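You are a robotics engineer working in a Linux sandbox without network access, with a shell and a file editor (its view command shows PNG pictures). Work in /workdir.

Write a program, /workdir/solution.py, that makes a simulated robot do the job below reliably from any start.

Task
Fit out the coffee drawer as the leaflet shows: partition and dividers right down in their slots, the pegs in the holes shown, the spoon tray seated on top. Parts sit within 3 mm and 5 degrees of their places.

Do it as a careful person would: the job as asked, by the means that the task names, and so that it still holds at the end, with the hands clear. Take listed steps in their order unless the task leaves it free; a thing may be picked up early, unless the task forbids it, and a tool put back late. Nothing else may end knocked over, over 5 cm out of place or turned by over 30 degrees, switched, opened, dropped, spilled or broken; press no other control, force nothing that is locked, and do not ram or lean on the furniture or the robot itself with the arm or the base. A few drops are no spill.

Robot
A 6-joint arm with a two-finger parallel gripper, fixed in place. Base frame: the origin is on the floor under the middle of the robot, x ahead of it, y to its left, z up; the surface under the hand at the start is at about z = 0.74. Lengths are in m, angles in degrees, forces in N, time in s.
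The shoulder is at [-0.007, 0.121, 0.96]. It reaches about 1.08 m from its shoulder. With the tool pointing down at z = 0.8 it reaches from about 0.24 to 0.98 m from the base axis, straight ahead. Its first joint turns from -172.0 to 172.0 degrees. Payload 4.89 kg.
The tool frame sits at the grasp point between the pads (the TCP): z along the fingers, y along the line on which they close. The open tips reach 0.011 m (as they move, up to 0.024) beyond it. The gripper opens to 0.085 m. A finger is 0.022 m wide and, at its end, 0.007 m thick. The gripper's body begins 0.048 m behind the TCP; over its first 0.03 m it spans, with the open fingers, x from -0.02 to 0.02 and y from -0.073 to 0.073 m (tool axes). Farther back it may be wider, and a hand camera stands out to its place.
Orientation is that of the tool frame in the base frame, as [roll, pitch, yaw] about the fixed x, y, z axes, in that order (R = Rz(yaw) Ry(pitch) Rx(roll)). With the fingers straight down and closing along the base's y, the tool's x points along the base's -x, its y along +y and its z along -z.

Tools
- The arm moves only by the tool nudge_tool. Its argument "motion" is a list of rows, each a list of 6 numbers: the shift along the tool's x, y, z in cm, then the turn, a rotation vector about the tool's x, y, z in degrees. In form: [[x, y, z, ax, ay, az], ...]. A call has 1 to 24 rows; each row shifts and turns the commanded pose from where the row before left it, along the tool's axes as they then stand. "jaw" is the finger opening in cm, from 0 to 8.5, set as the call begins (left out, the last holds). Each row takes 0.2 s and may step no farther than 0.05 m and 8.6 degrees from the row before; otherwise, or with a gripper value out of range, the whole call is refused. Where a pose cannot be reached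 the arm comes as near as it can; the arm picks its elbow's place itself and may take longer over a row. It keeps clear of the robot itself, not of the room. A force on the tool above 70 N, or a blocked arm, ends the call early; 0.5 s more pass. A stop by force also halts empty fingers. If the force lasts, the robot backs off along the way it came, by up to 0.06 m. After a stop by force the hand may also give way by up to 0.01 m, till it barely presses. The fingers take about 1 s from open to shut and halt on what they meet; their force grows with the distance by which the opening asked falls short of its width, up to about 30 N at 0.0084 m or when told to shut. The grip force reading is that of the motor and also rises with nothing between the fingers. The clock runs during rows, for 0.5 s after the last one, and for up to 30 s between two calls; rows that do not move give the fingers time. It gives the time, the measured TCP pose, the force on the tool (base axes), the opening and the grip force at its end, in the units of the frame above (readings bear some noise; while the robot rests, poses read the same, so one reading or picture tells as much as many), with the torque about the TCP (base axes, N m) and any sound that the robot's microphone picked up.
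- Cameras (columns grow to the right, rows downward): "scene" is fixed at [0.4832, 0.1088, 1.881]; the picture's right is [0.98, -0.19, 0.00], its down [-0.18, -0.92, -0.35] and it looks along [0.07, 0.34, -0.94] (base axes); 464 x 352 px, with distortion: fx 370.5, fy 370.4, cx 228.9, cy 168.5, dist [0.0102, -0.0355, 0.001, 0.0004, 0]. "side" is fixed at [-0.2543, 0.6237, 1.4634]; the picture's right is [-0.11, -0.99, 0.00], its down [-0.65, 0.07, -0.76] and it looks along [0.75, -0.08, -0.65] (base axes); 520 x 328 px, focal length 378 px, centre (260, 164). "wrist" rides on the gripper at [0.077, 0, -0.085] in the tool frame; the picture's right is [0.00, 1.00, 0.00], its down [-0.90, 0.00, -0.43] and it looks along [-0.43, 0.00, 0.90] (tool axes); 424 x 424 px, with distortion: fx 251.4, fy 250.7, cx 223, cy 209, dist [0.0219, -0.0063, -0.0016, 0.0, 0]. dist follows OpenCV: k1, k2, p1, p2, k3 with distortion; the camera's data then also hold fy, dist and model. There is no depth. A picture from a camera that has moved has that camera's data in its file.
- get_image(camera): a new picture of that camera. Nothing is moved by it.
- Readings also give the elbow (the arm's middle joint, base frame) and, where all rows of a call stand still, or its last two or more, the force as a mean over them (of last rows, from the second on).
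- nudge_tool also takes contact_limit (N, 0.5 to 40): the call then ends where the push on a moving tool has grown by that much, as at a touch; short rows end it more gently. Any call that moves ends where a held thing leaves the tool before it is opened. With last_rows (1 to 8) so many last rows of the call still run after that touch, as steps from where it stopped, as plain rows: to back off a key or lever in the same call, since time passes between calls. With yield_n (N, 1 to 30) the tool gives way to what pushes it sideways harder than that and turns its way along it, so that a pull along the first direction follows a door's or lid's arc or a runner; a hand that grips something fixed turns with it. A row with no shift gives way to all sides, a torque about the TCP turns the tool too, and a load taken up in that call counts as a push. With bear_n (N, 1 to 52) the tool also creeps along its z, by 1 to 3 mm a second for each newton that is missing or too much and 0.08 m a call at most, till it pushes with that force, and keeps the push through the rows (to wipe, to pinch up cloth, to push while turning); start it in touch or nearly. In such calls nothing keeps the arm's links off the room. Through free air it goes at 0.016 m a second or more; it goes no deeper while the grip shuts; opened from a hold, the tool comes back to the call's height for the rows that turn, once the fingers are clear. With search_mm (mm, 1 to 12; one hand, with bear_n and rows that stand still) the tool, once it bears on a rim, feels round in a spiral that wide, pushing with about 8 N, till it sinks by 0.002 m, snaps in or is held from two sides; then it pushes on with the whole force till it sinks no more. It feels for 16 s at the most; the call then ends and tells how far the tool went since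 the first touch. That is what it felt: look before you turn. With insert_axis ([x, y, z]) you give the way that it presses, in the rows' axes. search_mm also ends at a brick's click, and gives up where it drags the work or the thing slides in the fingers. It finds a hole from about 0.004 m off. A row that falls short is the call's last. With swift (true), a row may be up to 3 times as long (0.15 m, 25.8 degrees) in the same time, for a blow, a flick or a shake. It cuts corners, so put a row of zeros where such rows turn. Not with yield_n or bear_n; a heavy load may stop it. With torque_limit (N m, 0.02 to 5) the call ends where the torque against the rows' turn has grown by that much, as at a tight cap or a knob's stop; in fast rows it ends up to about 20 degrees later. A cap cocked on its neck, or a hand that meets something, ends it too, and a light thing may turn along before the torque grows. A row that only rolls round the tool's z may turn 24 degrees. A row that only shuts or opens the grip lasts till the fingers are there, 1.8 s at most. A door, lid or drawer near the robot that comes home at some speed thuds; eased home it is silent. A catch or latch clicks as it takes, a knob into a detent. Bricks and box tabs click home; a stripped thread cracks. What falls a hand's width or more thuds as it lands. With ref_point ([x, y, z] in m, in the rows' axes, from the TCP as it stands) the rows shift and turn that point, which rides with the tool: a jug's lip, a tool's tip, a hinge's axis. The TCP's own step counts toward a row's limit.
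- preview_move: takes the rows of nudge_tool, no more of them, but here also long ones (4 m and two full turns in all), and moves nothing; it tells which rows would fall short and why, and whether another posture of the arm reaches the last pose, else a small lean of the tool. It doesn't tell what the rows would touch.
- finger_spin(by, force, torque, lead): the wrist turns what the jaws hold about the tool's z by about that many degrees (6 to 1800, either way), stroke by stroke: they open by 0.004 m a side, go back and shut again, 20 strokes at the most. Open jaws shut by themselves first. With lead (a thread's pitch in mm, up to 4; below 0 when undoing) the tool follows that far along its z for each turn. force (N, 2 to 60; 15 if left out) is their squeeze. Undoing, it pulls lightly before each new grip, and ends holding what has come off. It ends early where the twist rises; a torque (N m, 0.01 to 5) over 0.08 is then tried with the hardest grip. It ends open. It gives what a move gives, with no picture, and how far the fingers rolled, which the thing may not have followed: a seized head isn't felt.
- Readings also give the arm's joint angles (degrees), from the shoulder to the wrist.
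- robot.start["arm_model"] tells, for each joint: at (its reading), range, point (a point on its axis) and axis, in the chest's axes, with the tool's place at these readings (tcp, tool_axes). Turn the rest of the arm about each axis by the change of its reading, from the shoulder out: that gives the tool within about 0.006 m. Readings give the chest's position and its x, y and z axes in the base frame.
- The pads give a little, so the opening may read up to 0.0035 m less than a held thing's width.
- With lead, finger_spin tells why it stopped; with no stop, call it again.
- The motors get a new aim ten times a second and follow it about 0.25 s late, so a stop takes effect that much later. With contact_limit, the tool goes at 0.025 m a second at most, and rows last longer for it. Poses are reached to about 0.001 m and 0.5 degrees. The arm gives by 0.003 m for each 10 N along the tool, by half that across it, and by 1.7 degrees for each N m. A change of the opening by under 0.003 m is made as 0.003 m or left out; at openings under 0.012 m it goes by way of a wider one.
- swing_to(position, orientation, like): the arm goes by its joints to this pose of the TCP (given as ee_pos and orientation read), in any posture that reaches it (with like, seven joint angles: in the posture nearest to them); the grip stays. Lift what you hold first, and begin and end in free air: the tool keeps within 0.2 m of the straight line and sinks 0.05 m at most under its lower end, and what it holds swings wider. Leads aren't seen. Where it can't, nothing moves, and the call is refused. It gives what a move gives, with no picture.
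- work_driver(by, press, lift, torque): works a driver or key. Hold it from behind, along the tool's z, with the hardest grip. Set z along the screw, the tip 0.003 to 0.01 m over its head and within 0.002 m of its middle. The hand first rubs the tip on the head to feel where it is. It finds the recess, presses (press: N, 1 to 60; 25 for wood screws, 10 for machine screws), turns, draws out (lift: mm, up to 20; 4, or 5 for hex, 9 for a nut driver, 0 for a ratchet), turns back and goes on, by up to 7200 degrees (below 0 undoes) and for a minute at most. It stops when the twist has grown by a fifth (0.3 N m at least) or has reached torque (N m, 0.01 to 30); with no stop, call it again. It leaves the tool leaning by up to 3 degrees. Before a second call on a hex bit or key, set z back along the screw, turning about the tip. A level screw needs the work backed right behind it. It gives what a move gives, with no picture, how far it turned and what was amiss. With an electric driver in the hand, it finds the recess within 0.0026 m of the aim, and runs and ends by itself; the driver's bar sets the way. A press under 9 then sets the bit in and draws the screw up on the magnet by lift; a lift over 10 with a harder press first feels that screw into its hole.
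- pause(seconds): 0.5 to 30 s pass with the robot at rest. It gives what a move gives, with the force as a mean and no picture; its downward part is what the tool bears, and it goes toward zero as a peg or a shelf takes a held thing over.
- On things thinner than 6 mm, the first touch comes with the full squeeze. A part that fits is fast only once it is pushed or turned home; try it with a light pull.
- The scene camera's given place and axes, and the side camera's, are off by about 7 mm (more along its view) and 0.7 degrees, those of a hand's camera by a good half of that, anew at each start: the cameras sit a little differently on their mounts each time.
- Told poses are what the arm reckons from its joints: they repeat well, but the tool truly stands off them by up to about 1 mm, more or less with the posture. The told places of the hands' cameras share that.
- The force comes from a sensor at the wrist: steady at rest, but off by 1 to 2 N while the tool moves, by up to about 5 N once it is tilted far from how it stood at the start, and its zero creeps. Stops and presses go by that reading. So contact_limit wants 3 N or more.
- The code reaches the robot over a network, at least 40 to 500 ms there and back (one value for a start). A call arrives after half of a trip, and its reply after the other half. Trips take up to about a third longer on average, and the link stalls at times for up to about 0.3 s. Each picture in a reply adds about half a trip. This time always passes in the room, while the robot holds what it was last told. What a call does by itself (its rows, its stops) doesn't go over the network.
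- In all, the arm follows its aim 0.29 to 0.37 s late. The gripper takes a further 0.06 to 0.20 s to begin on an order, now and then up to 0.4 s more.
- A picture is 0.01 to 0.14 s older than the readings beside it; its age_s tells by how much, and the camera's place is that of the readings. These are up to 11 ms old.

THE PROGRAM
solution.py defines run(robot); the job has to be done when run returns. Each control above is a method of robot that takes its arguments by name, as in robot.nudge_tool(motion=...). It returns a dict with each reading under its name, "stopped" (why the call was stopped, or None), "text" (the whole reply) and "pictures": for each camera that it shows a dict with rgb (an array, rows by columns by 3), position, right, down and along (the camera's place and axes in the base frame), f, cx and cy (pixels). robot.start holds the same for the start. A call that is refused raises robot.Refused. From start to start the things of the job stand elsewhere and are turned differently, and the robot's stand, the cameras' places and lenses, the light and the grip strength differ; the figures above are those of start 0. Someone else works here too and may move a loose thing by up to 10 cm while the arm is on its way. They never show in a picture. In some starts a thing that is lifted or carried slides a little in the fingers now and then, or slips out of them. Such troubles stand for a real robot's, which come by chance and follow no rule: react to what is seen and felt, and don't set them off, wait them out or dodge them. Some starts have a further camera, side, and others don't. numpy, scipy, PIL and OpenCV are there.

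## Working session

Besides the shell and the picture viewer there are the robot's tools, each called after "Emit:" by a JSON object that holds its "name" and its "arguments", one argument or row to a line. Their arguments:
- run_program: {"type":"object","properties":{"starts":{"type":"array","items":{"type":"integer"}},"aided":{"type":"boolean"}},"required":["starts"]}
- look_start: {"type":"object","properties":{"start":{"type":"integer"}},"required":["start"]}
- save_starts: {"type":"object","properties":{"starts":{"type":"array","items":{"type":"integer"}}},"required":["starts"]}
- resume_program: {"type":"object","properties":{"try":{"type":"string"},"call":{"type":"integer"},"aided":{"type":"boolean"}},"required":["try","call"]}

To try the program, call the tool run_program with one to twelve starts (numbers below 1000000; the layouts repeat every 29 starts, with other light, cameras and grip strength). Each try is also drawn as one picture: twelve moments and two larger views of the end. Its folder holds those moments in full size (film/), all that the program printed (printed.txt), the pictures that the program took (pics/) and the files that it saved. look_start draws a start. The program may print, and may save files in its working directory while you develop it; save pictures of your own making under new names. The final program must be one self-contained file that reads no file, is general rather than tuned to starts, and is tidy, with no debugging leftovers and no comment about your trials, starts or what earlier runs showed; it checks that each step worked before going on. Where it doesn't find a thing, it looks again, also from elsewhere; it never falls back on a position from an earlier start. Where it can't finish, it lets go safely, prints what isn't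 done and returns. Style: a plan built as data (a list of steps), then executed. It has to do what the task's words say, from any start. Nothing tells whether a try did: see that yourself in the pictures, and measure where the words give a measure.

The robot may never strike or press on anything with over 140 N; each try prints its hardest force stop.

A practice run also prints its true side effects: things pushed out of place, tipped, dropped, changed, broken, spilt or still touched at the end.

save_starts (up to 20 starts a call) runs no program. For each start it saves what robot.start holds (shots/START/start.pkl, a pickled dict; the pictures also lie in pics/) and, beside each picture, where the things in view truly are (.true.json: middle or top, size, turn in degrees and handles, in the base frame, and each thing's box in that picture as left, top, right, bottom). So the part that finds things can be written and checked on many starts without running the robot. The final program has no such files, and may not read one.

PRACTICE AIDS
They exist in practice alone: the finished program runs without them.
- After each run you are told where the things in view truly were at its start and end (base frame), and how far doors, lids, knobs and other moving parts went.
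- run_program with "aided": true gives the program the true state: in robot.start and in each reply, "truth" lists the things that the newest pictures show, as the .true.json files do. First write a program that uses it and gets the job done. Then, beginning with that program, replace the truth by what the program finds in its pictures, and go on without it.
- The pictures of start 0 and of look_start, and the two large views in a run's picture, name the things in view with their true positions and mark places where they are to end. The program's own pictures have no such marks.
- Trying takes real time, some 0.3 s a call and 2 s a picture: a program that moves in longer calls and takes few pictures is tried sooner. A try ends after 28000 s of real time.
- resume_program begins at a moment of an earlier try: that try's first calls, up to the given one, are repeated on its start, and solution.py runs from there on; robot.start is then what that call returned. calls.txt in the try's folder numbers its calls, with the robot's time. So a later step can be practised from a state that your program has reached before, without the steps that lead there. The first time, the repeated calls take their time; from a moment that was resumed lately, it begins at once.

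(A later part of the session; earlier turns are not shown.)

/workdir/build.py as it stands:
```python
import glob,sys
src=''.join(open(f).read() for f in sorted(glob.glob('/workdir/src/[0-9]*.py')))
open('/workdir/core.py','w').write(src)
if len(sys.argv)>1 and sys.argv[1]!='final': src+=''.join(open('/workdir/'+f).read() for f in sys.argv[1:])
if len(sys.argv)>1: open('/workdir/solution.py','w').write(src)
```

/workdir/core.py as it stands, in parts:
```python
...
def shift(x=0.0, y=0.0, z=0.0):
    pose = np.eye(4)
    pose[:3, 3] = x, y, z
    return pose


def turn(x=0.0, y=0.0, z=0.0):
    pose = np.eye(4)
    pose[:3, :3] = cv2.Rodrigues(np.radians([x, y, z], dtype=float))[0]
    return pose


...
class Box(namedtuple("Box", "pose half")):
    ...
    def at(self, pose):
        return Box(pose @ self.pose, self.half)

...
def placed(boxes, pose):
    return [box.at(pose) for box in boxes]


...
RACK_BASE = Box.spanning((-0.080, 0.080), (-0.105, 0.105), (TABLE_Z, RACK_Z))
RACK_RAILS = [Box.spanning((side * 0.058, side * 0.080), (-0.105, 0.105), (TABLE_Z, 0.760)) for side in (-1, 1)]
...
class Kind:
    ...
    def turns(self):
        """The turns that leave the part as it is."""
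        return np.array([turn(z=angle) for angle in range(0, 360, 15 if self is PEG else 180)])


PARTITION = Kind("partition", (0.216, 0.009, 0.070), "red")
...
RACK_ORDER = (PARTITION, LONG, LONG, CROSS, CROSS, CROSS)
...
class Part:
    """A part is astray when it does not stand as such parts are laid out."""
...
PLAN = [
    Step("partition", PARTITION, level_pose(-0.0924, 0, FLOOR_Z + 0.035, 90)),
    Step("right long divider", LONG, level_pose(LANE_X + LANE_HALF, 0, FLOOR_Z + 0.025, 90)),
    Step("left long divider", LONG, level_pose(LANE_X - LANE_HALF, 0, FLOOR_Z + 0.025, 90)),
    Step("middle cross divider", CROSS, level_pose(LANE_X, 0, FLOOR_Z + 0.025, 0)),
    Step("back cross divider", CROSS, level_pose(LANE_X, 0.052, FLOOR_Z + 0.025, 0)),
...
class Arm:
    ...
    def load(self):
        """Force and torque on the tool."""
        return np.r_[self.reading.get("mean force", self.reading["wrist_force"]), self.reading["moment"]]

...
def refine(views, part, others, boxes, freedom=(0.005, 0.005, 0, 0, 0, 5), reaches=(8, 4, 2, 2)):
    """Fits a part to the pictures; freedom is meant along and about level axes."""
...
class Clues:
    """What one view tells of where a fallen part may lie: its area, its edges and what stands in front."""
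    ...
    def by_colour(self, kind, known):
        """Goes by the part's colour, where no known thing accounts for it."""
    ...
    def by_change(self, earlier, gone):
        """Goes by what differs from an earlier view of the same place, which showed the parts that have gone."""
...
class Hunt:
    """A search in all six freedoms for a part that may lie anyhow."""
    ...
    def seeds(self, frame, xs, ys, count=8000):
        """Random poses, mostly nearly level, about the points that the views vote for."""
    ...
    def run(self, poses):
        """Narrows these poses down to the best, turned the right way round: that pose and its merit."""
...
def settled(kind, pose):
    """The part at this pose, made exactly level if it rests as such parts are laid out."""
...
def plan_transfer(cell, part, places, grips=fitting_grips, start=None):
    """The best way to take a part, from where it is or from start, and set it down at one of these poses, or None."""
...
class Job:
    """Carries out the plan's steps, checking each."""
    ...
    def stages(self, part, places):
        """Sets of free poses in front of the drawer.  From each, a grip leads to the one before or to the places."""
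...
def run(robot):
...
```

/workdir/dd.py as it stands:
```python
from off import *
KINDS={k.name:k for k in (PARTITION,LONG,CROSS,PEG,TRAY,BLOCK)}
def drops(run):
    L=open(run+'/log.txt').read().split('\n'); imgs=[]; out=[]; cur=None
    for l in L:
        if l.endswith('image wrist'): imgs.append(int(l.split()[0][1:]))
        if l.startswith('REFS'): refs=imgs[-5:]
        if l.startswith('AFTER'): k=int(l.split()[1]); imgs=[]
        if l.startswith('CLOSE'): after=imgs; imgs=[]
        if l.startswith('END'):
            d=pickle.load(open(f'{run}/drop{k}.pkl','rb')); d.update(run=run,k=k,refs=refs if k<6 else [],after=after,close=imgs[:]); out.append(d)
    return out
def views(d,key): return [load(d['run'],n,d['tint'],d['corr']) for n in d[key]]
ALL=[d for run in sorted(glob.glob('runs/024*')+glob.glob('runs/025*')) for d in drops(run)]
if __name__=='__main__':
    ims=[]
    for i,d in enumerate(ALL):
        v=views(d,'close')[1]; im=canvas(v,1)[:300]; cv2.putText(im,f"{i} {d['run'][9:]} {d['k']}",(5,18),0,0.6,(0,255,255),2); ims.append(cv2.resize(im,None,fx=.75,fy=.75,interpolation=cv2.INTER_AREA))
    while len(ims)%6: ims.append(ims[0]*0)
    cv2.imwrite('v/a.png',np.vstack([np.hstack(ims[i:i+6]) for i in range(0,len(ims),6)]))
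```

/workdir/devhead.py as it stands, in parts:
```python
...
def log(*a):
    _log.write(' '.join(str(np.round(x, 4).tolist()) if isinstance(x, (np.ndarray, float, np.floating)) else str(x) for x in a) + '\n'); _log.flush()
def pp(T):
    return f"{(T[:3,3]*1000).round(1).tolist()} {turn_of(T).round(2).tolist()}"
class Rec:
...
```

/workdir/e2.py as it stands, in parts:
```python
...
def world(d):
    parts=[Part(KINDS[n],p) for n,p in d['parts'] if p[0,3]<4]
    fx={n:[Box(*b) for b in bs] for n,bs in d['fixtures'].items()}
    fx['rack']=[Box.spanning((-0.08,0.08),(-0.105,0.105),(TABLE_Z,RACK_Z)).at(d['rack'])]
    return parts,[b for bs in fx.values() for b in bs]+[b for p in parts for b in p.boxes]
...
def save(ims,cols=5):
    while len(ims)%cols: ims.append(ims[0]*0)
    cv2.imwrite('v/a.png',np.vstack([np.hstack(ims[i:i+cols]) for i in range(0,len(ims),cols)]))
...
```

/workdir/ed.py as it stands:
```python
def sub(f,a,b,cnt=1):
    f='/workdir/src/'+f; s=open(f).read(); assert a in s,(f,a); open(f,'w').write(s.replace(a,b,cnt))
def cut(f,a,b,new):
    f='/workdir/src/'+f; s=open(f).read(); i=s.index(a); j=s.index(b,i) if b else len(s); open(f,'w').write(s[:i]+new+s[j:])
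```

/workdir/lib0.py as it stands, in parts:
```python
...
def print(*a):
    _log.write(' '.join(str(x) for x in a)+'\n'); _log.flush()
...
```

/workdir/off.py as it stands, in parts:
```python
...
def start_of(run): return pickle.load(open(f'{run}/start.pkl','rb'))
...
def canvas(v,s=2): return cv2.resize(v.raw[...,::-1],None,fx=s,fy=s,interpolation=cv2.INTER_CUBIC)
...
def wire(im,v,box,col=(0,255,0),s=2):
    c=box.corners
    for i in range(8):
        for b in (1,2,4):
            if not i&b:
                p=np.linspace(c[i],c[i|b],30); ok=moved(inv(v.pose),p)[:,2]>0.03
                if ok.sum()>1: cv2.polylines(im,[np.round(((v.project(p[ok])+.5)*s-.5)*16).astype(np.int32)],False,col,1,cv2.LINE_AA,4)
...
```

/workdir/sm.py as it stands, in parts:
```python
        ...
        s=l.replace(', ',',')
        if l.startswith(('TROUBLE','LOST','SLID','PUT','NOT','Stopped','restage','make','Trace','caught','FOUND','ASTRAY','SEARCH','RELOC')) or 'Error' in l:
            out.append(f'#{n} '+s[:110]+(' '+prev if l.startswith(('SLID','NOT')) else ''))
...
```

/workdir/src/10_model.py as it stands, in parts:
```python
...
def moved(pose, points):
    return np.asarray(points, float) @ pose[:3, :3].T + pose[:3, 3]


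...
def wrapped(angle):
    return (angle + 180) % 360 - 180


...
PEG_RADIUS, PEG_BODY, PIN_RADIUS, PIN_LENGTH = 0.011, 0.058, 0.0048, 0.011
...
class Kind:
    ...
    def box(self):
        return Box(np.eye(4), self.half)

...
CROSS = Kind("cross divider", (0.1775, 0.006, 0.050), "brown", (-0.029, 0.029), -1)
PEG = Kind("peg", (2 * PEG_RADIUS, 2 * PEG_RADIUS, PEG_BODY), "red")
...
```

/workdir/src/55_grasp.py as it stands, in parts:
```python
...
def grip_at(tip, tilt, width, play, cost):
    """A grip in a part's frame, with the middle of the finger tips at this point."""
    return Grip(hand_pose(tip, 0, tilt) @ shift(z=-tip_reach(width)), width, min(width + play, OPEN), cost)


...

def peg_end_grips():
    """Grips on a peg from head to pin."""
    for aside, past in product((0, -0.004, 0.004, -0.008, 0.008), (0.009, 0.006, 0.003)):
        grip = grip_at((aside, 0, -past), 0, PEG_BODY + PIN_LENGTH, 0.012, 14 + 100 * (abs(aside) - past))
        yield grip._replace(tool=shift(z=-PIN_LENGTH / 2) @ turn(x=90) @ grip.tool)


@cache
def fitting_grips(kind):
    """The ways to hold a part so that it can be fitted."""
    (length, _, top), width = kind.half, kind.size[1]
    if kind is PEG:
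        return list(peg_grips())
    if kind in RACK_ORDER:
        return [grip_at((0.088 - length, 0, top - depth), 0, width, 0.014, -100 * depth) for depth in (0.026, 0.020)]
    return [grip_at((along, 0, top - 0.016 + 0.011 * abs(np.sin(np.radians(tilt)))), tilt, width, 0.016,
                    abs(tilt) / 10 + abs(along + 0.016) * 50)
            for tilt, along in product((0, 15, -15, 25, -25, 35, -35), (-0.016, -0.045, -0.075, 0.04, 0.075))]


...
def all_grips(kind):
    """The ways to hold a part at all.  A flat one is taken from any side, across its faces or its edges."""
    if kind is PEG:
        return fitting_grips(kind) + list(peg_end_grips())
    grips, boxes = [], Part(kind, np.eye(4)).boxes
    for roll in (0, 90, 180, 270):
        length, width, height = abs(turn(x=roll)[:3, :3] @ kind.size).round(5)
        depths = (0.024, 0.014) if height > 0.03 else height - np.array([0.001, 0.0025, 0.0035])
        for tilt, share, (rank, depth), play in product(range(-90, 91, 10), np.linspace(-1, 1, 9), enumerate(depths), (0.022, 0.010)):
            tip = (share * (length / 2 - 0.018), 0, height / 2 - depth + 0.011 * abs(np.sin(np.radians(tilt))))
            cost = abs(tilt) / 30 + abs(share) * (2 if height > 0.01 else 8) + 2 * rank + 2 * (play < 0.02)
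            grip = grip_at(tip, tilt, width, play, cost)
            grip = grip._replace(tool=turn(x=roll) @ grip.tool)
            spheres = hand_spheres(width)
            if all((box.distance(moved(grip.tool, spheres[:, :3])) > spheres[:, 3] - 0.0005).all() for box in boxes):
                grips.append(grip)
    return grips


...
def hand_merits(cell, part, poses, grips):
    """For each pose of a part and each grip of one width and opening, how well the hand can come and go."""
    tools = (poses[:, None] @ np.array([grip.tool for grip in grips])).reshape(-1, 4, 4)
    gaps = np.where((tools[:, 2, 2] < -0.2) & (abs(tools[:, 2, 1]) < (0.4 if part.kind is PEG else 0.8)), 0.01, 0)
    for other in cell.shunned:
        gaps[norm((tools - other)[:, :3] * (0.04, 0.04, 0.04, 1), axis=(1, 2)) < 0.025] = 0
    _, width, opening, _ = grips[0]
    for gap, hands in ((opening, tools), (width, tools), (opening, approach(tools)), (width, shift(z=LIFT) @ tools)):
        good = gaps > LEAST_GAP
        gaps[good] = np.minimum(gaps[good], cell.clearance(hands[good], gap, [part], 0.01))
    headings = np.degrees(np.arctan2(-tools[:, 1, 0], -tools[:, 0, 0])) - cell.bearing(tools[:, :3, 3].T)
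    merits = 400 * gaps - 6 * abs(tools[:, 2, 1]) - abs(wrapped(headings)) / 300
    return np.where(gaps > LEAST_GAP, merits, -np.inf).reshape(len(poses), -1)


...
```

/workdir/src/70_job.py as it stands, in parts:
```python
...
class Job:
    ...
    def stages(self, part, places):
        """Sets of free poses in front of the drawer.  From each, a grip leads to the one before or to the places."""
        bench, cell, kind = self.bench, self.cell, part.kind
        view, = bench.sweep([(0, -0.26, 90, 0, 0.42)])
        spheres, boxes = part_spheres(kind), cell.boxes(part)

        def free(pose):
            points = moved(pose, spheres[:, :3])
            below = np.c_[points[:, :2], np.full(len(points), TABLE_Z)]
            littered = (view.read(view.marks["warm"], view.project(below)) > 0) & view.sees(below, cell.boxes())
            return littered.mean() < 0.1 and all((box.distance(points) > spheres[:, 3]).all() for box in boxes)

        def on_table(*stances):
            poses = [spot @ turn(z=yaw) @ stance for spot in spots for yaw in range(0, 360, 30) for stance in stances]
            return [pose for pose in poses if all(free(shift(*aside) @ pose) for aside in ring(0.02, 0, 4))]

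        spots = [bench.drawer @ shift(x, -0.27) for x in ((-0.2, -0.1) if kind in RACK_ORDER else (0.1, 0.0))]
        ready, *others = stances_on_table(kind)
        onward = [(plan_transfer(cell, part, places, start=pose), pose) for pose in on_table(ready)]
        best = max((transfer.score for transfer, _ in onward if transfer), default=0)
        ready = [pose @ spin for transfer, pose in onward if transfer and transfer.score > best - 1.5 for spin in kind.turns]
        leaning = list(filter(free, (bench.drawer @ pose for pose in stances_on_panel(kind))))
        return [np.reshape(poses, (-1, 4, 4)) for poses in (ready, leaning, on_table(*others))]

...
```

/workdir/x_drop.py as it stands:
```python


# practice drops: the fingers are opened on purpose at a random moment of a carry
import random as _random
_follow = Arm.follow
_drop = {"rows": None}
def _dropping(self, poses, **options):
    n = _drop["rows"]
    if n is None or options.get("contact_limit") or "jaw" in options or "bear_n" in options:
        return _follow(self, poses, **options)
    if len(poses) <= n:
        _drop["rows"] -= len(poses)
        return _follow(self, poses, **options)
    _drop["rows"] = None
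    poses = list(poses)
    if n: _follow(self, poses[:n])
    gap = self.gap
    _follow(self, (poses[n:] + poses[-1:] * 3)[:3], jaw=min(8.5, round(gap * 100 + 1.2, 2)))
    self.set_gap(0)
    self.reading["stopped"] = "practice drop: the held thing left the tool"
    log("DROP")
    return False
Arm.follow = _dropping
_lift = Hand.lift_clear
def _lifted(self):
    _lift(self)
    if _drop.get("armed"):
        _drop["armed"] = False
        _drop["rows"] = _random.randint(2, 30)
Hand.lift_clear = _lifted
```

```bash
cd /workdir && cat > e4.py <<'E'
from e2 import *
import core
core.note=lambda *a:None
def mock(d):
    job=Job(type('R',(),{'start':start_of(d['run'])})); cell,bench=job.cell,job.bench
    cell.parts=[Part(KINDS[n],p) for n,p in d['parts'] if p[0,3]<4]
    cell.fixtures={n:[Box(*b) for b in bs] for n,bs in d['fixtures'].items()}
    cell.fixtures.update(rack=[RACK_BASE.at(d['rack'])],rails=placed(RACK_RAILS,d['rack']))
    bench.drawer,bench.rack=d['drawer'],d['rack']
    v=views(d,'close')[0]; v.free*=0; bench.sweep=lambda *a:[v]
    return job
def tiltof(t): return f"tilt {np.degrees(np.arccos(-t[2,2])):.0f}{'^' if t[2,0]>0.05 else 'v'}"
def chain(job,part,step,verbose=True):
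    cell,bench=job.cell,job.bench; kind=part.kind; cell.parts.append(part); out=[]; t0=time.time()
    places = bench.drawer @ step.place @ kind.turns[:1 if kind in RACK_ORDER else None]
    for k in range(4):
        tr=plan_transfer(cell,part,places); name='home'
        if not tr:
            for name,rests in zip(('ready','lean','other'),job.stages(part,places)):
                tr=plan_transfer(cell,part,rests,all_grips)
                if tr: break
        if not tr: out.append('NONE'); break
        out.append(f"{name}[w{tr.grip.width*1000:.0f}+{(tr.grip.opening-tr.grip.width)*1000:.0f} c{tr.grip.cost:.1f} s{tr.score:.1f} {tiltof(part.pose@tr.turn@tr.grip.tool)}>{tiltof(tr.place@tr.grip.tool)}]")
        if name=='home': break
        part.pose=tr.place
    cell.parts.remove(part)
    if verbose: print('  ',' '.join(out),f'{time.time()-t0:.1f}s',flush=True)
    return out
def found(i):
    d=ALL[i]; k=KINDS[d['kind']]; parts,boxes=world(d)
    if i in (2,3,4,5,13,14): parts.append(Part(PARTITION,d['drawer']@PLAN[0].place)); boxes+=parts[-1].boxes
    V=views(d,'close')
    if d['refs']:
        cl=[Clues(a,boxes).by_change(b,[Part(k,d['origin'])]) for a,b in zip(views(d,'after'),views(d,'refs'))]
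        h=Hunt(k,cl,boxes); return h.run(h.seeds(d['drawer'],(-0.66,0.05),(-0.35,0.25)))[0]
    h=Hunt(k,[Clues(a,boxes).by_colour(k,parts) for a in V],boxes)
    pose,m=h.run(h.seeds(shift(*d['last'][:2]),(-0.14,0.14),(-0.14,0.14)))
    return refine(V,Part(k,pose),parts,boxes,(0.003,0.003,0.003,5,5,5),(4,3,2,2)).pose
if __name__=='__main__':
    P=pickle.load(open('found.pkl','rb')) if os.path.exists('found.pkl') else {}
    for i in map(int,sys.argv[1:]):
        if i not in P: P[i]=found(i); pickle.dump(P,open('found.pkl','wb'))
        d=ALL[i]; job=mock(d); k=KINDS[d['kind']]
        if i in (2,3,4,5,13,14): job.cell.parts.append(Part(PARTITION,d['drawer']@PLAN[0].place))
        print(i,k.name,end=''); chain(job,settled(k,P[i]),PLAN[d['k']])
E
python3 e4.py 0 1 2 3 4 5 6 7 8 9 12 13 14 15 16 17 20 21 23 26 28
```

```text
0 long divider   home[w6+14 c-2.6 s10.4 tilt 1v>tilt 0v] 0.0s
1 long divider   lean[w50+22 c3.0 s1.3 tilt 30^>tilt 49v] ready[w6+22 c1.2 s5.3 tilt 70v>tilt 20^] home[w6+14 c-2.6 s10.6 tilt 0v>tilt 0v] 3.5s
2 peg   NONE 7.5s
3 peg   ready[w22+22 c9.8 s-6.0 tilt 10v>tilt 10v] home[w22+22 c4.5 s1.4 tilt 50^>tilt 40v] 7.4s
4 peg   ready[w69+12 c14.5 s-8.4 tilt 42^>tilt 30^] home[w22+22 c4.5 s1.1 tilt 50^>tilt 40v] 7.7s
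5 spoon tray   home[w56+16 c0.0 s7.8 tilt 0v>tilt 0v] 0.0s
6 cross divider   home[w6+14 c-2.6 s10.2 tilt 0v>tilt 0v] 0.0s
7 cross divider   lean[w50+22 c2.0 s2.6 tilt 60^>tilt 19v] lean[w50+22 c4.0 s3.5 tilt 19v>tilt 19v] lean[w50+22 c4.0 s3.5 tilt 19v>tilt 19v] lean[w50+22 c4.0 s3.5 tilt 19v>tilt 19v] 6.5s
8 peg   home[w22+22 c5.5 s0.2 tilt 40v>tilt 50^] 0.4s
9 spoon tray   NONE 1.7s
12 long divider   home[w6+14 c-2.6 s10.4 tilt 5^>tilt 0v] 0.0s
13 peg   ready[w22+22 c5.5 s-2.8 tilt 44^>tilt 40^] home[w22+22 c5.5 s0.4 tilt 40v>tilt 50^] 7.2s
14 spoon tray   lean[w20+10 c5.7 s-1.2 tilt 23v>tilt 70^] home[w56+16 c8.1 s-2.0 tilt 44v>tilt 35^] 1.6s
15 long divider   home[w6+14 c-2.6 s10.4 tilt 1v>tilt 0v] 0.0s
16 cross divider   home[w6+14 c-2.6 s9.9 tilt 1v>tilt 0v] 0.0s
17 peg   ready[w69+12 c13.7 s-8.2 tilt 4^>tilt 0v] home[w22+22 c4.5 s1.4 tilt 50^>tilt 40v] 6.8s
20 spoon tray   home[w56+16 c1.5 s1.5 tilt 27v>tilt 15v] 0.0s
21 partition   NONE 1.7s
23 peg   home[w22+22 c7.3 s-5.3 tilt 15v>tilt 60^] 0.2s
26 cross divider   home[w6+14 c-2.0 s9.5 tilt 6v>tilt 0v] 0.0s
28 spoon tray   home[w56+16 c0.0 s1.5 tilt 14v>tilt 0v] 0.0s
numpy/_core/fromnumeric.py:3860: RuntimeWarning: Mean of empty slice.
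  return _methods._mean(a, axis=axis, dtype=dtype,
numpy/_core/_methods.py:144: RuntimeWarning: invalid value encountered in divide
  ret = ret.dtype.type(ret / rcount)
```

```bash
cd /workdir && cat > e5.py <<'E'
from e4 import *
import warnings; warnings.simplefilter('ignore')
P=pickle.load(open('found.pkl','rb'))
for i in (7,1,21,16,26):
  d=ALL[i]; job=mock(d); cell,bench=job.cell,job.bench
  print(i,'base',moved(inv(bench.drawer),cell.kinematics.base).round(2))
  for kind,step in ((CROSS,PLAN[3]),(PARTITION,PLAN[0])):
    part=Part(kind,P[i]); cell.parts.append(part); places=(bench.drawer@step.place)[None]
    ready,lean,other=job.stages(part,places); out=[]
    for p in lean:
        tr=plan_transfer(cell,part,ready,all_grips,start=p); q=inv(bench.drawer)@p
        out.append(f"{q[0,3]:.2f}{'R' if q[0,2]>0 else 'L'}:"+(f"{tr.score:.0f}({tiltof(p@tr.turn@tr.grip.tool)[5:]})" if tr else '-'))
    print('  ',kind.name,len(ready),len(other),' '.join(sorted(set(out))))
    cell.parts.remove(part)
E
python3 e5.py; python3 - <<'E'
from e2 import *
P=pickle.load(open('found.pkl','rb')); ims=[]
for i in (2,21):
    d=ALL[i]; print(pp(inv(d['drawer'])@P[i]), (inv(d['drawer'])@P[i])[:3,:3].round(2))
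    for v in views(d,'close'):
        im=canvas(v,1.5); wire(im,v,KINDS[d['kind']].box.at(P[i]),s=1.5); ims.append(im)
save(ims,3)
E
```

```text
7 base [-0.09 -0.6   0.96]
   cross divider 0 70 -0.22L:- -0.22R:- -0.25L:- -0.25R:- 0.04L:- 0.04R:- 0.07L:- 0.07R:-
   partition 0 64 -0.22L:- -0.22R:- -0.25L:- -0.25R:- 0.04L:- 0.04R:- 0.07L:- 0.07R:-
1 base [-0.19 -0.68  0.96]
   cross divider 44 70 -0.22L:4(70v) -0.22R:4(70^) -0.25L:4(70v) -0.25R:4(70^) 0.04L:4(61^) 0.04R:4(70v) 0.07L:4(70^) 0.07R:4(70v)
   partition 32 64 -0.22L:5(70v) -0.22R:5(70^) -0.25L:5(70v) -0.25R:5(70^) 0.04L:5(51v) 0.04R:5(70v) 0.07L:5(51v) 0.07R:5(70v)
21 base [-0.24 -0.61  0.96]
   cross divider 20 70 -0.22L:4(70v) -0.22R:4(70^) -0.25L:4(70v) -0.25R:4(70^) 0.04L:4(70^) 0.04R:4(70v) 0.07L:4(70^) 0.07R:4(70v)
   partition 20 64 -0.22L:5(70v) -0.22R:5(70^) -0.25L:5(70v) -0.25R:5(70^) 0.04L:5(70^) 0.04R:5(70^) 0.07L:5(70^) 0.07R:5(70v)
16 base [-0.18 -0.68  0.96]
   cross divider 44 70 -0.22L:4(70v) -0.22R:4(70^) -0.25L:4(70v) -0.25R:4(70^) 0.04L:4(61^) 0.04R:4(70v) 0.07L:4(61^) 0.07R:4(70v)
   partition 0 64 -0.22L:- -0.22R:- -0.25L:- -0.25R:- 0.04L:- 0.04R:- 0.07L:- 0.07R:-
26 base [-0.09 -0.65  0.96]
   cross divider 0 70 -0.22L:- -0.22R:- -0.25L:- -0.25R:- 0.04L:- 0.04R:- 0.07L:- 0.07R:-
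   partition 0 64 -0.22L:- -0.22R:- -0.25L:- -0.25R:- 0.04L:- 0.04R:- 0.07L:- 0.07R:-
[-47.5, -49.0, 776.1] [6.36, 107.22, -92.99] [[-0.79  0.46  0.41]
 [-0.34  0.23 -0.91]
 [-0.52 -0.86 -0.02]]
[-343.5, 5.1, 770.8] [-50.89, -45.89, 63.67] [[ 0.25 -0.4  -0.88]
 [ 0.96  0.19  0.19]
 [ 0.1  -0.9   0.43]]
```

View /workdir/v/a.png

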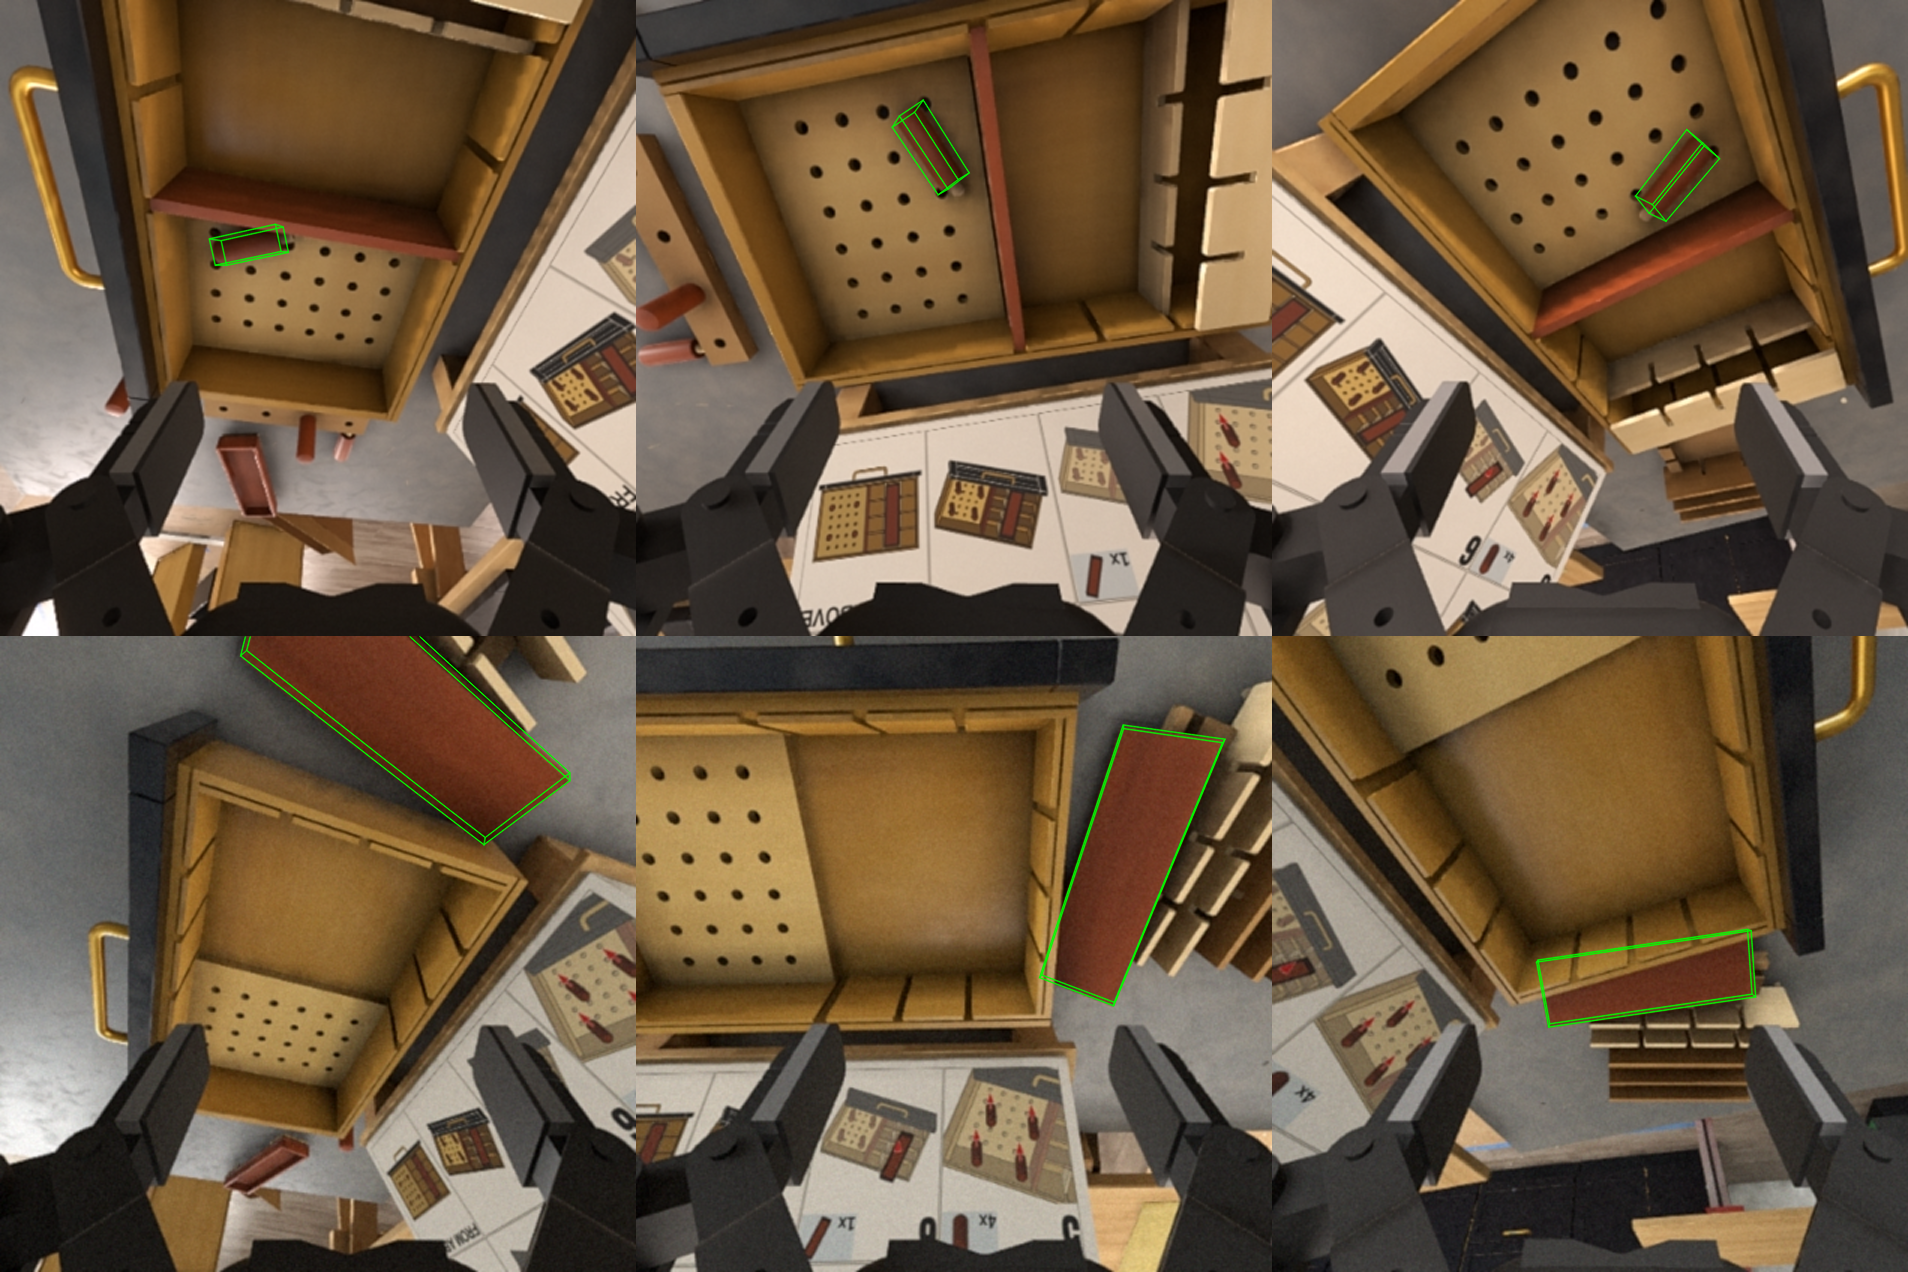

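```bash
cd /workdir && cat > /tmp/p.py <<'E'
from ed import *
cut('55_grasp.py','def peg_end_grips():','@cache\ndef fitting','''def spare_peg_grips():
    """Shallow grips across a peg, and grips from head to pin."""
    for tilt, along, past, sign in product(range(50, 131, 10), (0, -0.018, 0.018), (0.0055, 0.003), (1, -1)):
        tip = (sign * (past - 0.011 * abs(np.cos(np.radians(tilt)))), 0, along)
        yield grip_at(tip, sign * tilt, 2 * PEG_RADIUS, 0.009, 15 + 100 * abs(along) - 500 * past)
    for aside, past in product((0, -0.004, 0.004, -0.008, 0.008), (0.0085, 0.006, 0.003)):
        grip = grip_at((aside, 0, -past), 0, PEG_BODY + PIN_LENGTH, 0.012, 18 + 200 * abs(aside) - 400 * past)
        yield grip._replace(tool=shift(z=-PIN_LENGTH / 2) @ turn(x=90) @ grip.tool)


''')
sub('55_grasp.py','list(peg_end_grips())','list(spare_peg_grips())')
sub('55_grasp.py','''    merits = 400 * gaps - 6 * abs(tools[:, 2, 1]) - abs(wrapped(headings)) / 300
''','''    flatness = np.maximum(tools[:, 2, 2] + 0.6, 0)
    merits = 400 * gaps - 6 * abs(tools[:, 2, 1]) - 10 * flatness - abs(wrapped(headings)) / 300
''')
sub('70_job.py','''        spots = [bench.drawer @ shift(x, -0.27) for x in ((-0.2, -0.1) if kind in RACK_ORDER else (0.1, 0.0))]
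''','''        spots = [bench.drawer @ shift(x, y) for x, y in product(np.arange(-0.3, 0.25, 0.1), (-0.23, -0.28))]
        spots = [spot for spot in spots if norm((spot[:3, 3] - cell.kinematics.base)[:2]) > 0.43]
        spots = sorted(spots, key=lambda spot: norm(spot[:3, 3] - part.pose[:3, 3]))[:2 if kind is PEG else None]
''')
sub('70_job.py','''        onward = [(plan''','''        onward = [(plan''')
E
python3 /tmp/p.py; python3 build.py; python3 e5.py; python3 -W ignore e4.py 1 2 3 4 7 9 13 14 17 21 23
```

```text
7 base [-0.09 -0.6   0.96]
   cross divider 20 30 -0.22L:4(51v) -0.22R:4(51v) -0.25L:4(51v) -0.25R:4(51v) 0.04L:4(51v) 0.04R:4(51v) 0.07L:4(51v) 0.07R:4(51v)
   partition 0 38 -0.22L:- -0.22R:- -0.25L:- -0.25R:- 0.04L:- 0.04R:- 0.07L:- 0.07R:-
1 base [-0.19 -0.68  0.96]
   cross divider 144 210 -0.22L:4(51v) -0.22R:4(51v) -0.25L:4(51v) -0.25R:4(51v) 0.04L:4(51v) 0.04R:4(51^) 0.07L:4(51v) 0.07R:4(51^)
   partition 124 162 -0.22L:5(51v) -0.22R:5(51v) -0.25L:5(51v) -0.25R:5(51v) 0.04L:5(51v) 0.04R:5(51^) 0.07L:5(51v) 0.07R:5(51^)
21 base [-0.24 -0.61  0.96]
   cross divider 92 138 -0.22L:4(51v) -0.22R:4(51v) -0.25L:4(51v) -0.25R:4(51v) 0.04L:4(51v) 0.04R:4(51^) 0.07L:4(51v) 0.07R:4(51^)
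   partition 92 114 -0.22L:5(51v) -0.22R:5(51v) -0.25L:5(51v) -0.25R:5(51v) 0.04L:5(51v) 0.04R:5(51^) 0.07L:5(51v) 0.07R:5(51^)
16 base [-0.18 -0.68  0.96]
   cross divider 92 144 -0.22L:4(51v) -0.22R:4(51v) -0.25L:4(51v) -0.25R:4(51v) 0.04L:4(51v) 0.04R:4(51v) 0.07L:4(51v) 0.07R:4(51v)
   partition 0 100 -0.22L:- -0.22R:- -0.25L:- -0.25R:- 0.04L:- 0.04R:- 0.07L:- 0.07R:-
26 base [-0.09 -0.65  0.96]
   cross divider 0 156 -0.22L:- -0.22R:- -0.25L:- -0.25R:- 0.04L:- 0.04R:- 0.07L:- 0.07R:-
   partition 0 106 -0.22L:- -0.22R:- -0.25L:- -0.25R:- 0.04L:- 0.04R:- 0.07L:- 0.07R:-
1 long divider   lean[w50+22 c3.0 s1.3 tilt 30^>tilt 49v] ready[w6+22 c1.8 s4.7 tilt 51^>tilt 40v] home[w6+14 c-2.6 s10.6 tilt 0v>tilt 0v] 13.0s
2 peg   ready[w22+9 c13.5 s-9.3 tilt 16^>tilt 10^] home[w22+22 c4.5 s1.3 tilt 50^>tilt 40v] 7.8s
3 peg   ready[w22+9 c12.2 s-5.0 tilt 40v>tilt 40v] home[w22+22 c5.4 s0.5 tilt 50^>tilt 40v] 9.8s
4 peg   ready[w22+9 c12.2 s-7.2 tilt 40^>tilt 40^] home[w22+22 c4.5 s1.0 tilt 50^>tilt 40v] 9.2s
7 cross divider   lean[w50+22 c2.0 s1.7 tilt 60^>tilt 19v] ready[w6+22 c2.8 s3.6 tilt 51v>tilt 40^] home[w6+14 c-2.0 s9.5 tilt 0v>tilt 0v] 3.2s
9 spoon tray   NONE 2.1s
13 peg   ready[w22+22 c5.5 s-2.7 tilt 44^>tilt 40^] home[w22+22 c5.5 s0.3 tilt 40v>tilt 50^] 12.4s
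14 spoon tray   lean[w20+10 c3.8 s-3.0 tilt 41^>tilt 51v] home[w56+16 c8.1 s-2.0 tilt 44v>tilt 35^] 2.3s
17 peg   ready[w22+9 c13.5 s-9.3 tilt 14^>tilt 10^] home[w22+22 c4.5 s1.3 tilt 50^>tilt 40v] 8.1s
21 partition   NONE 3.0s
23 peg   home[w22+22 c7.3 s-6.3 tilt 15v>tilt 60^] 0.2s
```

```bash
cd /workdir
cat > x2.py <<'E'
_carry = Job.carry_out
def _armed(self, step):
    _drop["armed"] = _random.random() < 0.45
    _drop["rows"] = None
    log("STEP", step.label)
    try:
        _carry(self, step)
    except GiveUp as g:
        log("GIVEUP", g)
        cell = self.cell
        _pickle.dump(dict(parts=[(p.kind.name, p.pose, p.astray) for p in cell.parts], fixtures={n: [(b.pose, b.half) for b in bs] for n, bs in cell.fixtures.items()},
                          drawer=self.bench.drawer, rack=self.bench.rack, k=PLAN.index(step) if False else [s.label for s in PLAN].index(step.label), tint=cell.tint, corr=cell.correction), open("giveup.pkl", "wb"))
        raise
Job.carry_out = _armed
_run = run
def run(robot):
    try:
        _random.seed(str(robot.start["ee_pos"]) + str(robot.start["pictures"]["scene"]["position"]))
        _run(Rec(robot))
    except Exception:
        log(_tb.format_exc()); print(_tb.format_exc())
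E
sed -i "s/'RELOC'))/'RELOC','HUNT','STAGE','DRAG'))/" sm.py
python3 build.py devhead.py x_drop.py x2.py && python3 lint.py
```

```text
unknown attrs ['SIGNS']
unused ['_b', '_time'] []
```

Emit:
{"name": "run_program", "arguments": {
  "starts": [23,24,25,26],
  "aided": true
}}

```text
start 23: the program ran to its end; ended at 1093 s after 491 calls; force stops 0; side effects: none; picture: runs/025_start23/film.png
truly, at the start (base frame, m): coffee drawer middle [0.615, 0.366, 0.793], turned -44.0 degrees; drawer partition middle [0.365, 0.501, 0.781], turned 37.0 degrees; long divider middle [0.343, 0.53, 0.771], turned 37.0 degrees; long divider middle [0.321, 0.558, 0.771], turned 37.0 degrees; cross divider middle [0.3, 0.587, 0.771], turned 37.0 degrees; cross divider middle [0.278, 0.616, 0.771], turned 37.0 degrees; cross divider middle [0.256, 0.645, 0.771], turned 37.0 degrees; saucer peg middle [0.742, 0.166, 0.751], turned 123.0 degrees; saucer peg middle [0.834, 0.22, 0.783], turned -42.0 degrees; saucer peg middle [0.903, 0.208, 0.751], turned -131.0 degrees; saucer peg middle [0.958, 0.351, 0.774], turned 152.0 degrees; spoon tray middle [0.873, 0.084, 0.754], turned -72.0 degrees
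truly, at the end (base frame, m): coffee drawer middle [0.615, 0.367, 0.793], turned -44.0 degrees; drawer partition middle [0.635, 0.387, 0.787], turned 46.0 degrees; long divider middle [0.588, 0.432, 0.777], turned 46.0 degrees; long divider middle [0.546, 0.472, 0.777], turned 46.0 degrees; cross divider middle [0.567, 0.452, 0.777], turned -44.0 degrees; cross divider middle [0.604, 0.489, 0.777], turned -44.0 degrees; cross divider middle [0.531, 0.414, 0.777], turned -44.0 degrees; saucer peg middle [0.702, 0.254, 0.787], turned 167.0 degrees; saucer peg middle [0.7, 0.39, 0.787], turned -78.0 degrees; saucer peg middle [0.633, 0.321, 0.787], turned 45.0 degrees; saucer peg middle [0.768, 0.324, 0.787], turned 137.0 degrees; spoon tray middle [0.568, 0.453, 0.808], turned -44.0 degrees; slotted divider holder middle [0.311, 0.573, 0.75], turned -53.0 degrees
The drawer is fitted out.

start 24: the program ran to its end; ended at 1708 s after 669 calls; force stops 0; side effects: none; picture: runs/025_start24/film.png
truly, at the start (base frame, m): coffee drawer middle [0.591, 0.442, 0.793], turned -47.0 degrees; drawer partition middle [0.398, 0.638, 0.781], turned 56.0 degrees; long divider middle [0.368, 0.658, 0.771], turned 56.0 degrees; long divider middle [0.338, 0.678, 0.771], turned 56.0 degrees; cross divider middle [0.308, 0.699, 0.771], turned 56.0 degrees; cross divider middle [0.279, 0.719, 0.771], turned 56.0 degrees; cross divider middle [0.249, 0.739, 0.771], turned 56.0 degrees; saucer peg middle [0.735, 0.196, 0.774], turned 80.0 degrees; saucer peg middle [0.828, 0.307, 0.783], turned -57.0 degrees; saucer peg middle [0.873, 0.337, 0.783], turned -57.0 degrees; saucer peg middle [0.944, 0.335, 0.774], turned 25.0 degrees; spoon tray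 middle [0.975, 0.194, 0.754], turned 55.0 degrees; drilled peg block middle [0.85, 0.322, 0.75], turned -57.0 degrees; leaflet middle [0.787, 0.681, 0.949], turned -37.0 degrees
truly, at the end (base frame, m): coffee drawer middle [0.591, 0.442, 0.793], turned -47.0 degrees; drawer partition middle [0.611, 0.46, 0.787], turned 43.0 degrees; long divider middle [0.567, 0.508, 0.777], turned 43.0 degrees; long divider middle [0.527, 0.551, 0.777], turned 43.0 degrees; cross divider middle [0.547, 0.53, 0.777], turned 133.0 degrees; cross divider middle [0.586, 0.565, 0.777], turned -47.0 degrees; cross divider middle [0.509, 0.494, 0.777], turned -47.0 degrees; saucer peg middle [0.677, 0.461, 0.787], turned 65.0 degrees; saucer peg middle [0.672, 0.326, 0.787], turned 57.0 degrees; saucer peg middle [0.742, 0.391, 0.787], turned -101.0 degrees; saucer peg middle [0.606, 0.396, 0.787], turned -51.0 degrees; spoon tray middle [0.547, 0.529, 0.808], turned 133.0 degrees; slotted divider holder middle [0.324, 0.688, 0.75], turned -34.0 degrees
The drawer is fitted out.

start 25: the program ran to its end; ended at 853 s after 381 calls; force stops 0; side effects: none; picture: runs/025_start25/film.png
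truly, at the start (base frame, m): coffee drawer middle [0.513, 0.422, 0.793], turned -37.0 degrees; drawer partition middle [0.261, 0.605, 0.781], turned 86.0 degrees; long divider middle [0.225, 0.608, 0.771], turned 86.0 degrees; long divider middle [0.189, 0.61, 0.771], turned 86.0 degrees; cross divider middle [0.153, 0.613, 0.771], turned 86.0 degrees; cross divider middle [0.117, 0.615, 0.771], turned 86.0 degrees; cross divider middle [0.081, 0.617, 0.771], turned 86.0 degrees; saucer peg middle [0.629, 0.155, 0.774], turned 151.0 degrees; saucer peg middle [0.761, 0.293, 0.783], turned -50.0 degrees; saucer peg middle [0.766, 0.207, 0.774], turned 44.0 degrees; saucer peg middle [0.841, 0.257, 0.774], turned 159.0 degrees; spoon tray middle [0.885, 0.1, 0.754], turned 145.0 degrees
truly, at the end (base frame, m): coffee drawer middle [0.513, 0.422, 0.793], turned -37.0 degrees; drawer partition middle [0.53, 0.445, 0.787], turned 53.0 degrees; long divider middle [0.478, 0.484, 0.777], turned 53.0 degrees; long divider middle [0.431, 0.52, 0.777], turned 53.0 degrees; cross divider middle [0.409, 0.307, 0.743], turned -40.0 degrees; cross divider middle [0.117, 0.615, 0.771], turned 86.0 degrees; cross divider middle [0.081, 0.617, 0.771], turned 86.0 degrees; saucer peg middle [0.629, 0.155, 0.774], turned 151.0 degrees; saucer peg middle [0.761, 0.293, 0.783], turned -50.0 degrees; saucer peg middle [0.766, 0.207, 0.774], turned 44.0 degrees; saucer peg middle [0.841, 0.257, 0.774], turned 159.0 degrees; spoon tray middle [0.885, 0.1, 0.754], turned 145.0 degrees; drilled peg block middle [0.781, 0.31, 0.75], turned -50.0 degrees
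Stopped: no grip reaches the cross divider
Not done: middle cross divider, back cross divider, front cross divider, back left peg, back right peg, front left peg, front right peg, spoon tray

start 26: the program ran to its end; ended at 1019 s after 484 calls; force stops 0; side effects: none; picture: runs/025_start26/film.png
truly, at the start (base frame, m): coffee drawer middle [0.539, 0.456, 0.793], turned -40.0 degrees; drawer partition middle [0.285, 0.563, 0.781], turned 48.0 degrees; long divider middle [0.259, 0.587, 0.771], turned 48.0 degrees; long divider middle [0.232, 0.611, 0.771], turned 48.0 degrees; cross divider middle [0.205, 0.636, 0.771], turned 48.0 degrees; cross divider middle [0.178, 0.66, 0.771], turned 48.0 degrees; cross divider middle [0.151, 0.684, 0.771], turned 48.0 degrees; saucer peg middle [0.628, 0.227, 0.751], turned 67.0 degrees; saucer peg middle [0.785, 0.156, 0.774], turned -110.0 degrees; saucer peg middle [0.862, 0.395, 0.774], turned 151.0 degrees; saucer peg middle [0.868, 0.449, 0.774], turned 42.0 degrees; spoon tray middle [1.041, 0.35, 0.754], turned 104.0 degrees; slotted divider holder middle [0.218, 0.624, 0.75], turned -42.0 degrees
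truly, at the end (base frame, m): coffee drawer middle [0.539, 0.456, 0.793], turned -40.0 degrees; drawer partition middle [0.556, 0.477, 0.787], turned 50.0 degrees; long divider middle [0.507, 0.519, 0.777], turned 50.0 degrees; long divider middle [0.462, 0.556, 0.777], turned 50.0 degrees; cross divider middle [0.484, 0.537, 0.777], turned -40.0 degrees; cross divider middle [0.518, 0.577, 0.777], turned -40.0 degrees; cross divider middle [0.451, 0.497, 0.777], turned -40.0 degrees; saucer peg middle [0.634, 0.351, 0.787], turned -98.0 degrees; saucer peg middle [0.695, 0.425, 0.787], turned -124.0 degrees; saucer peg middle [0.621, 0.486, 0.787], turned 139.0 degrees; saucer peg middle [0.56, 0.412, 0.787], turned -32.0 degrees; spoon tray middle [0.484, 0.536, 0.808], turned 140.0 degrees; slotted divider holder middle [0.218, 0.624, 0.75], turned -42.0 degrees
The drawer is fitted out.
```

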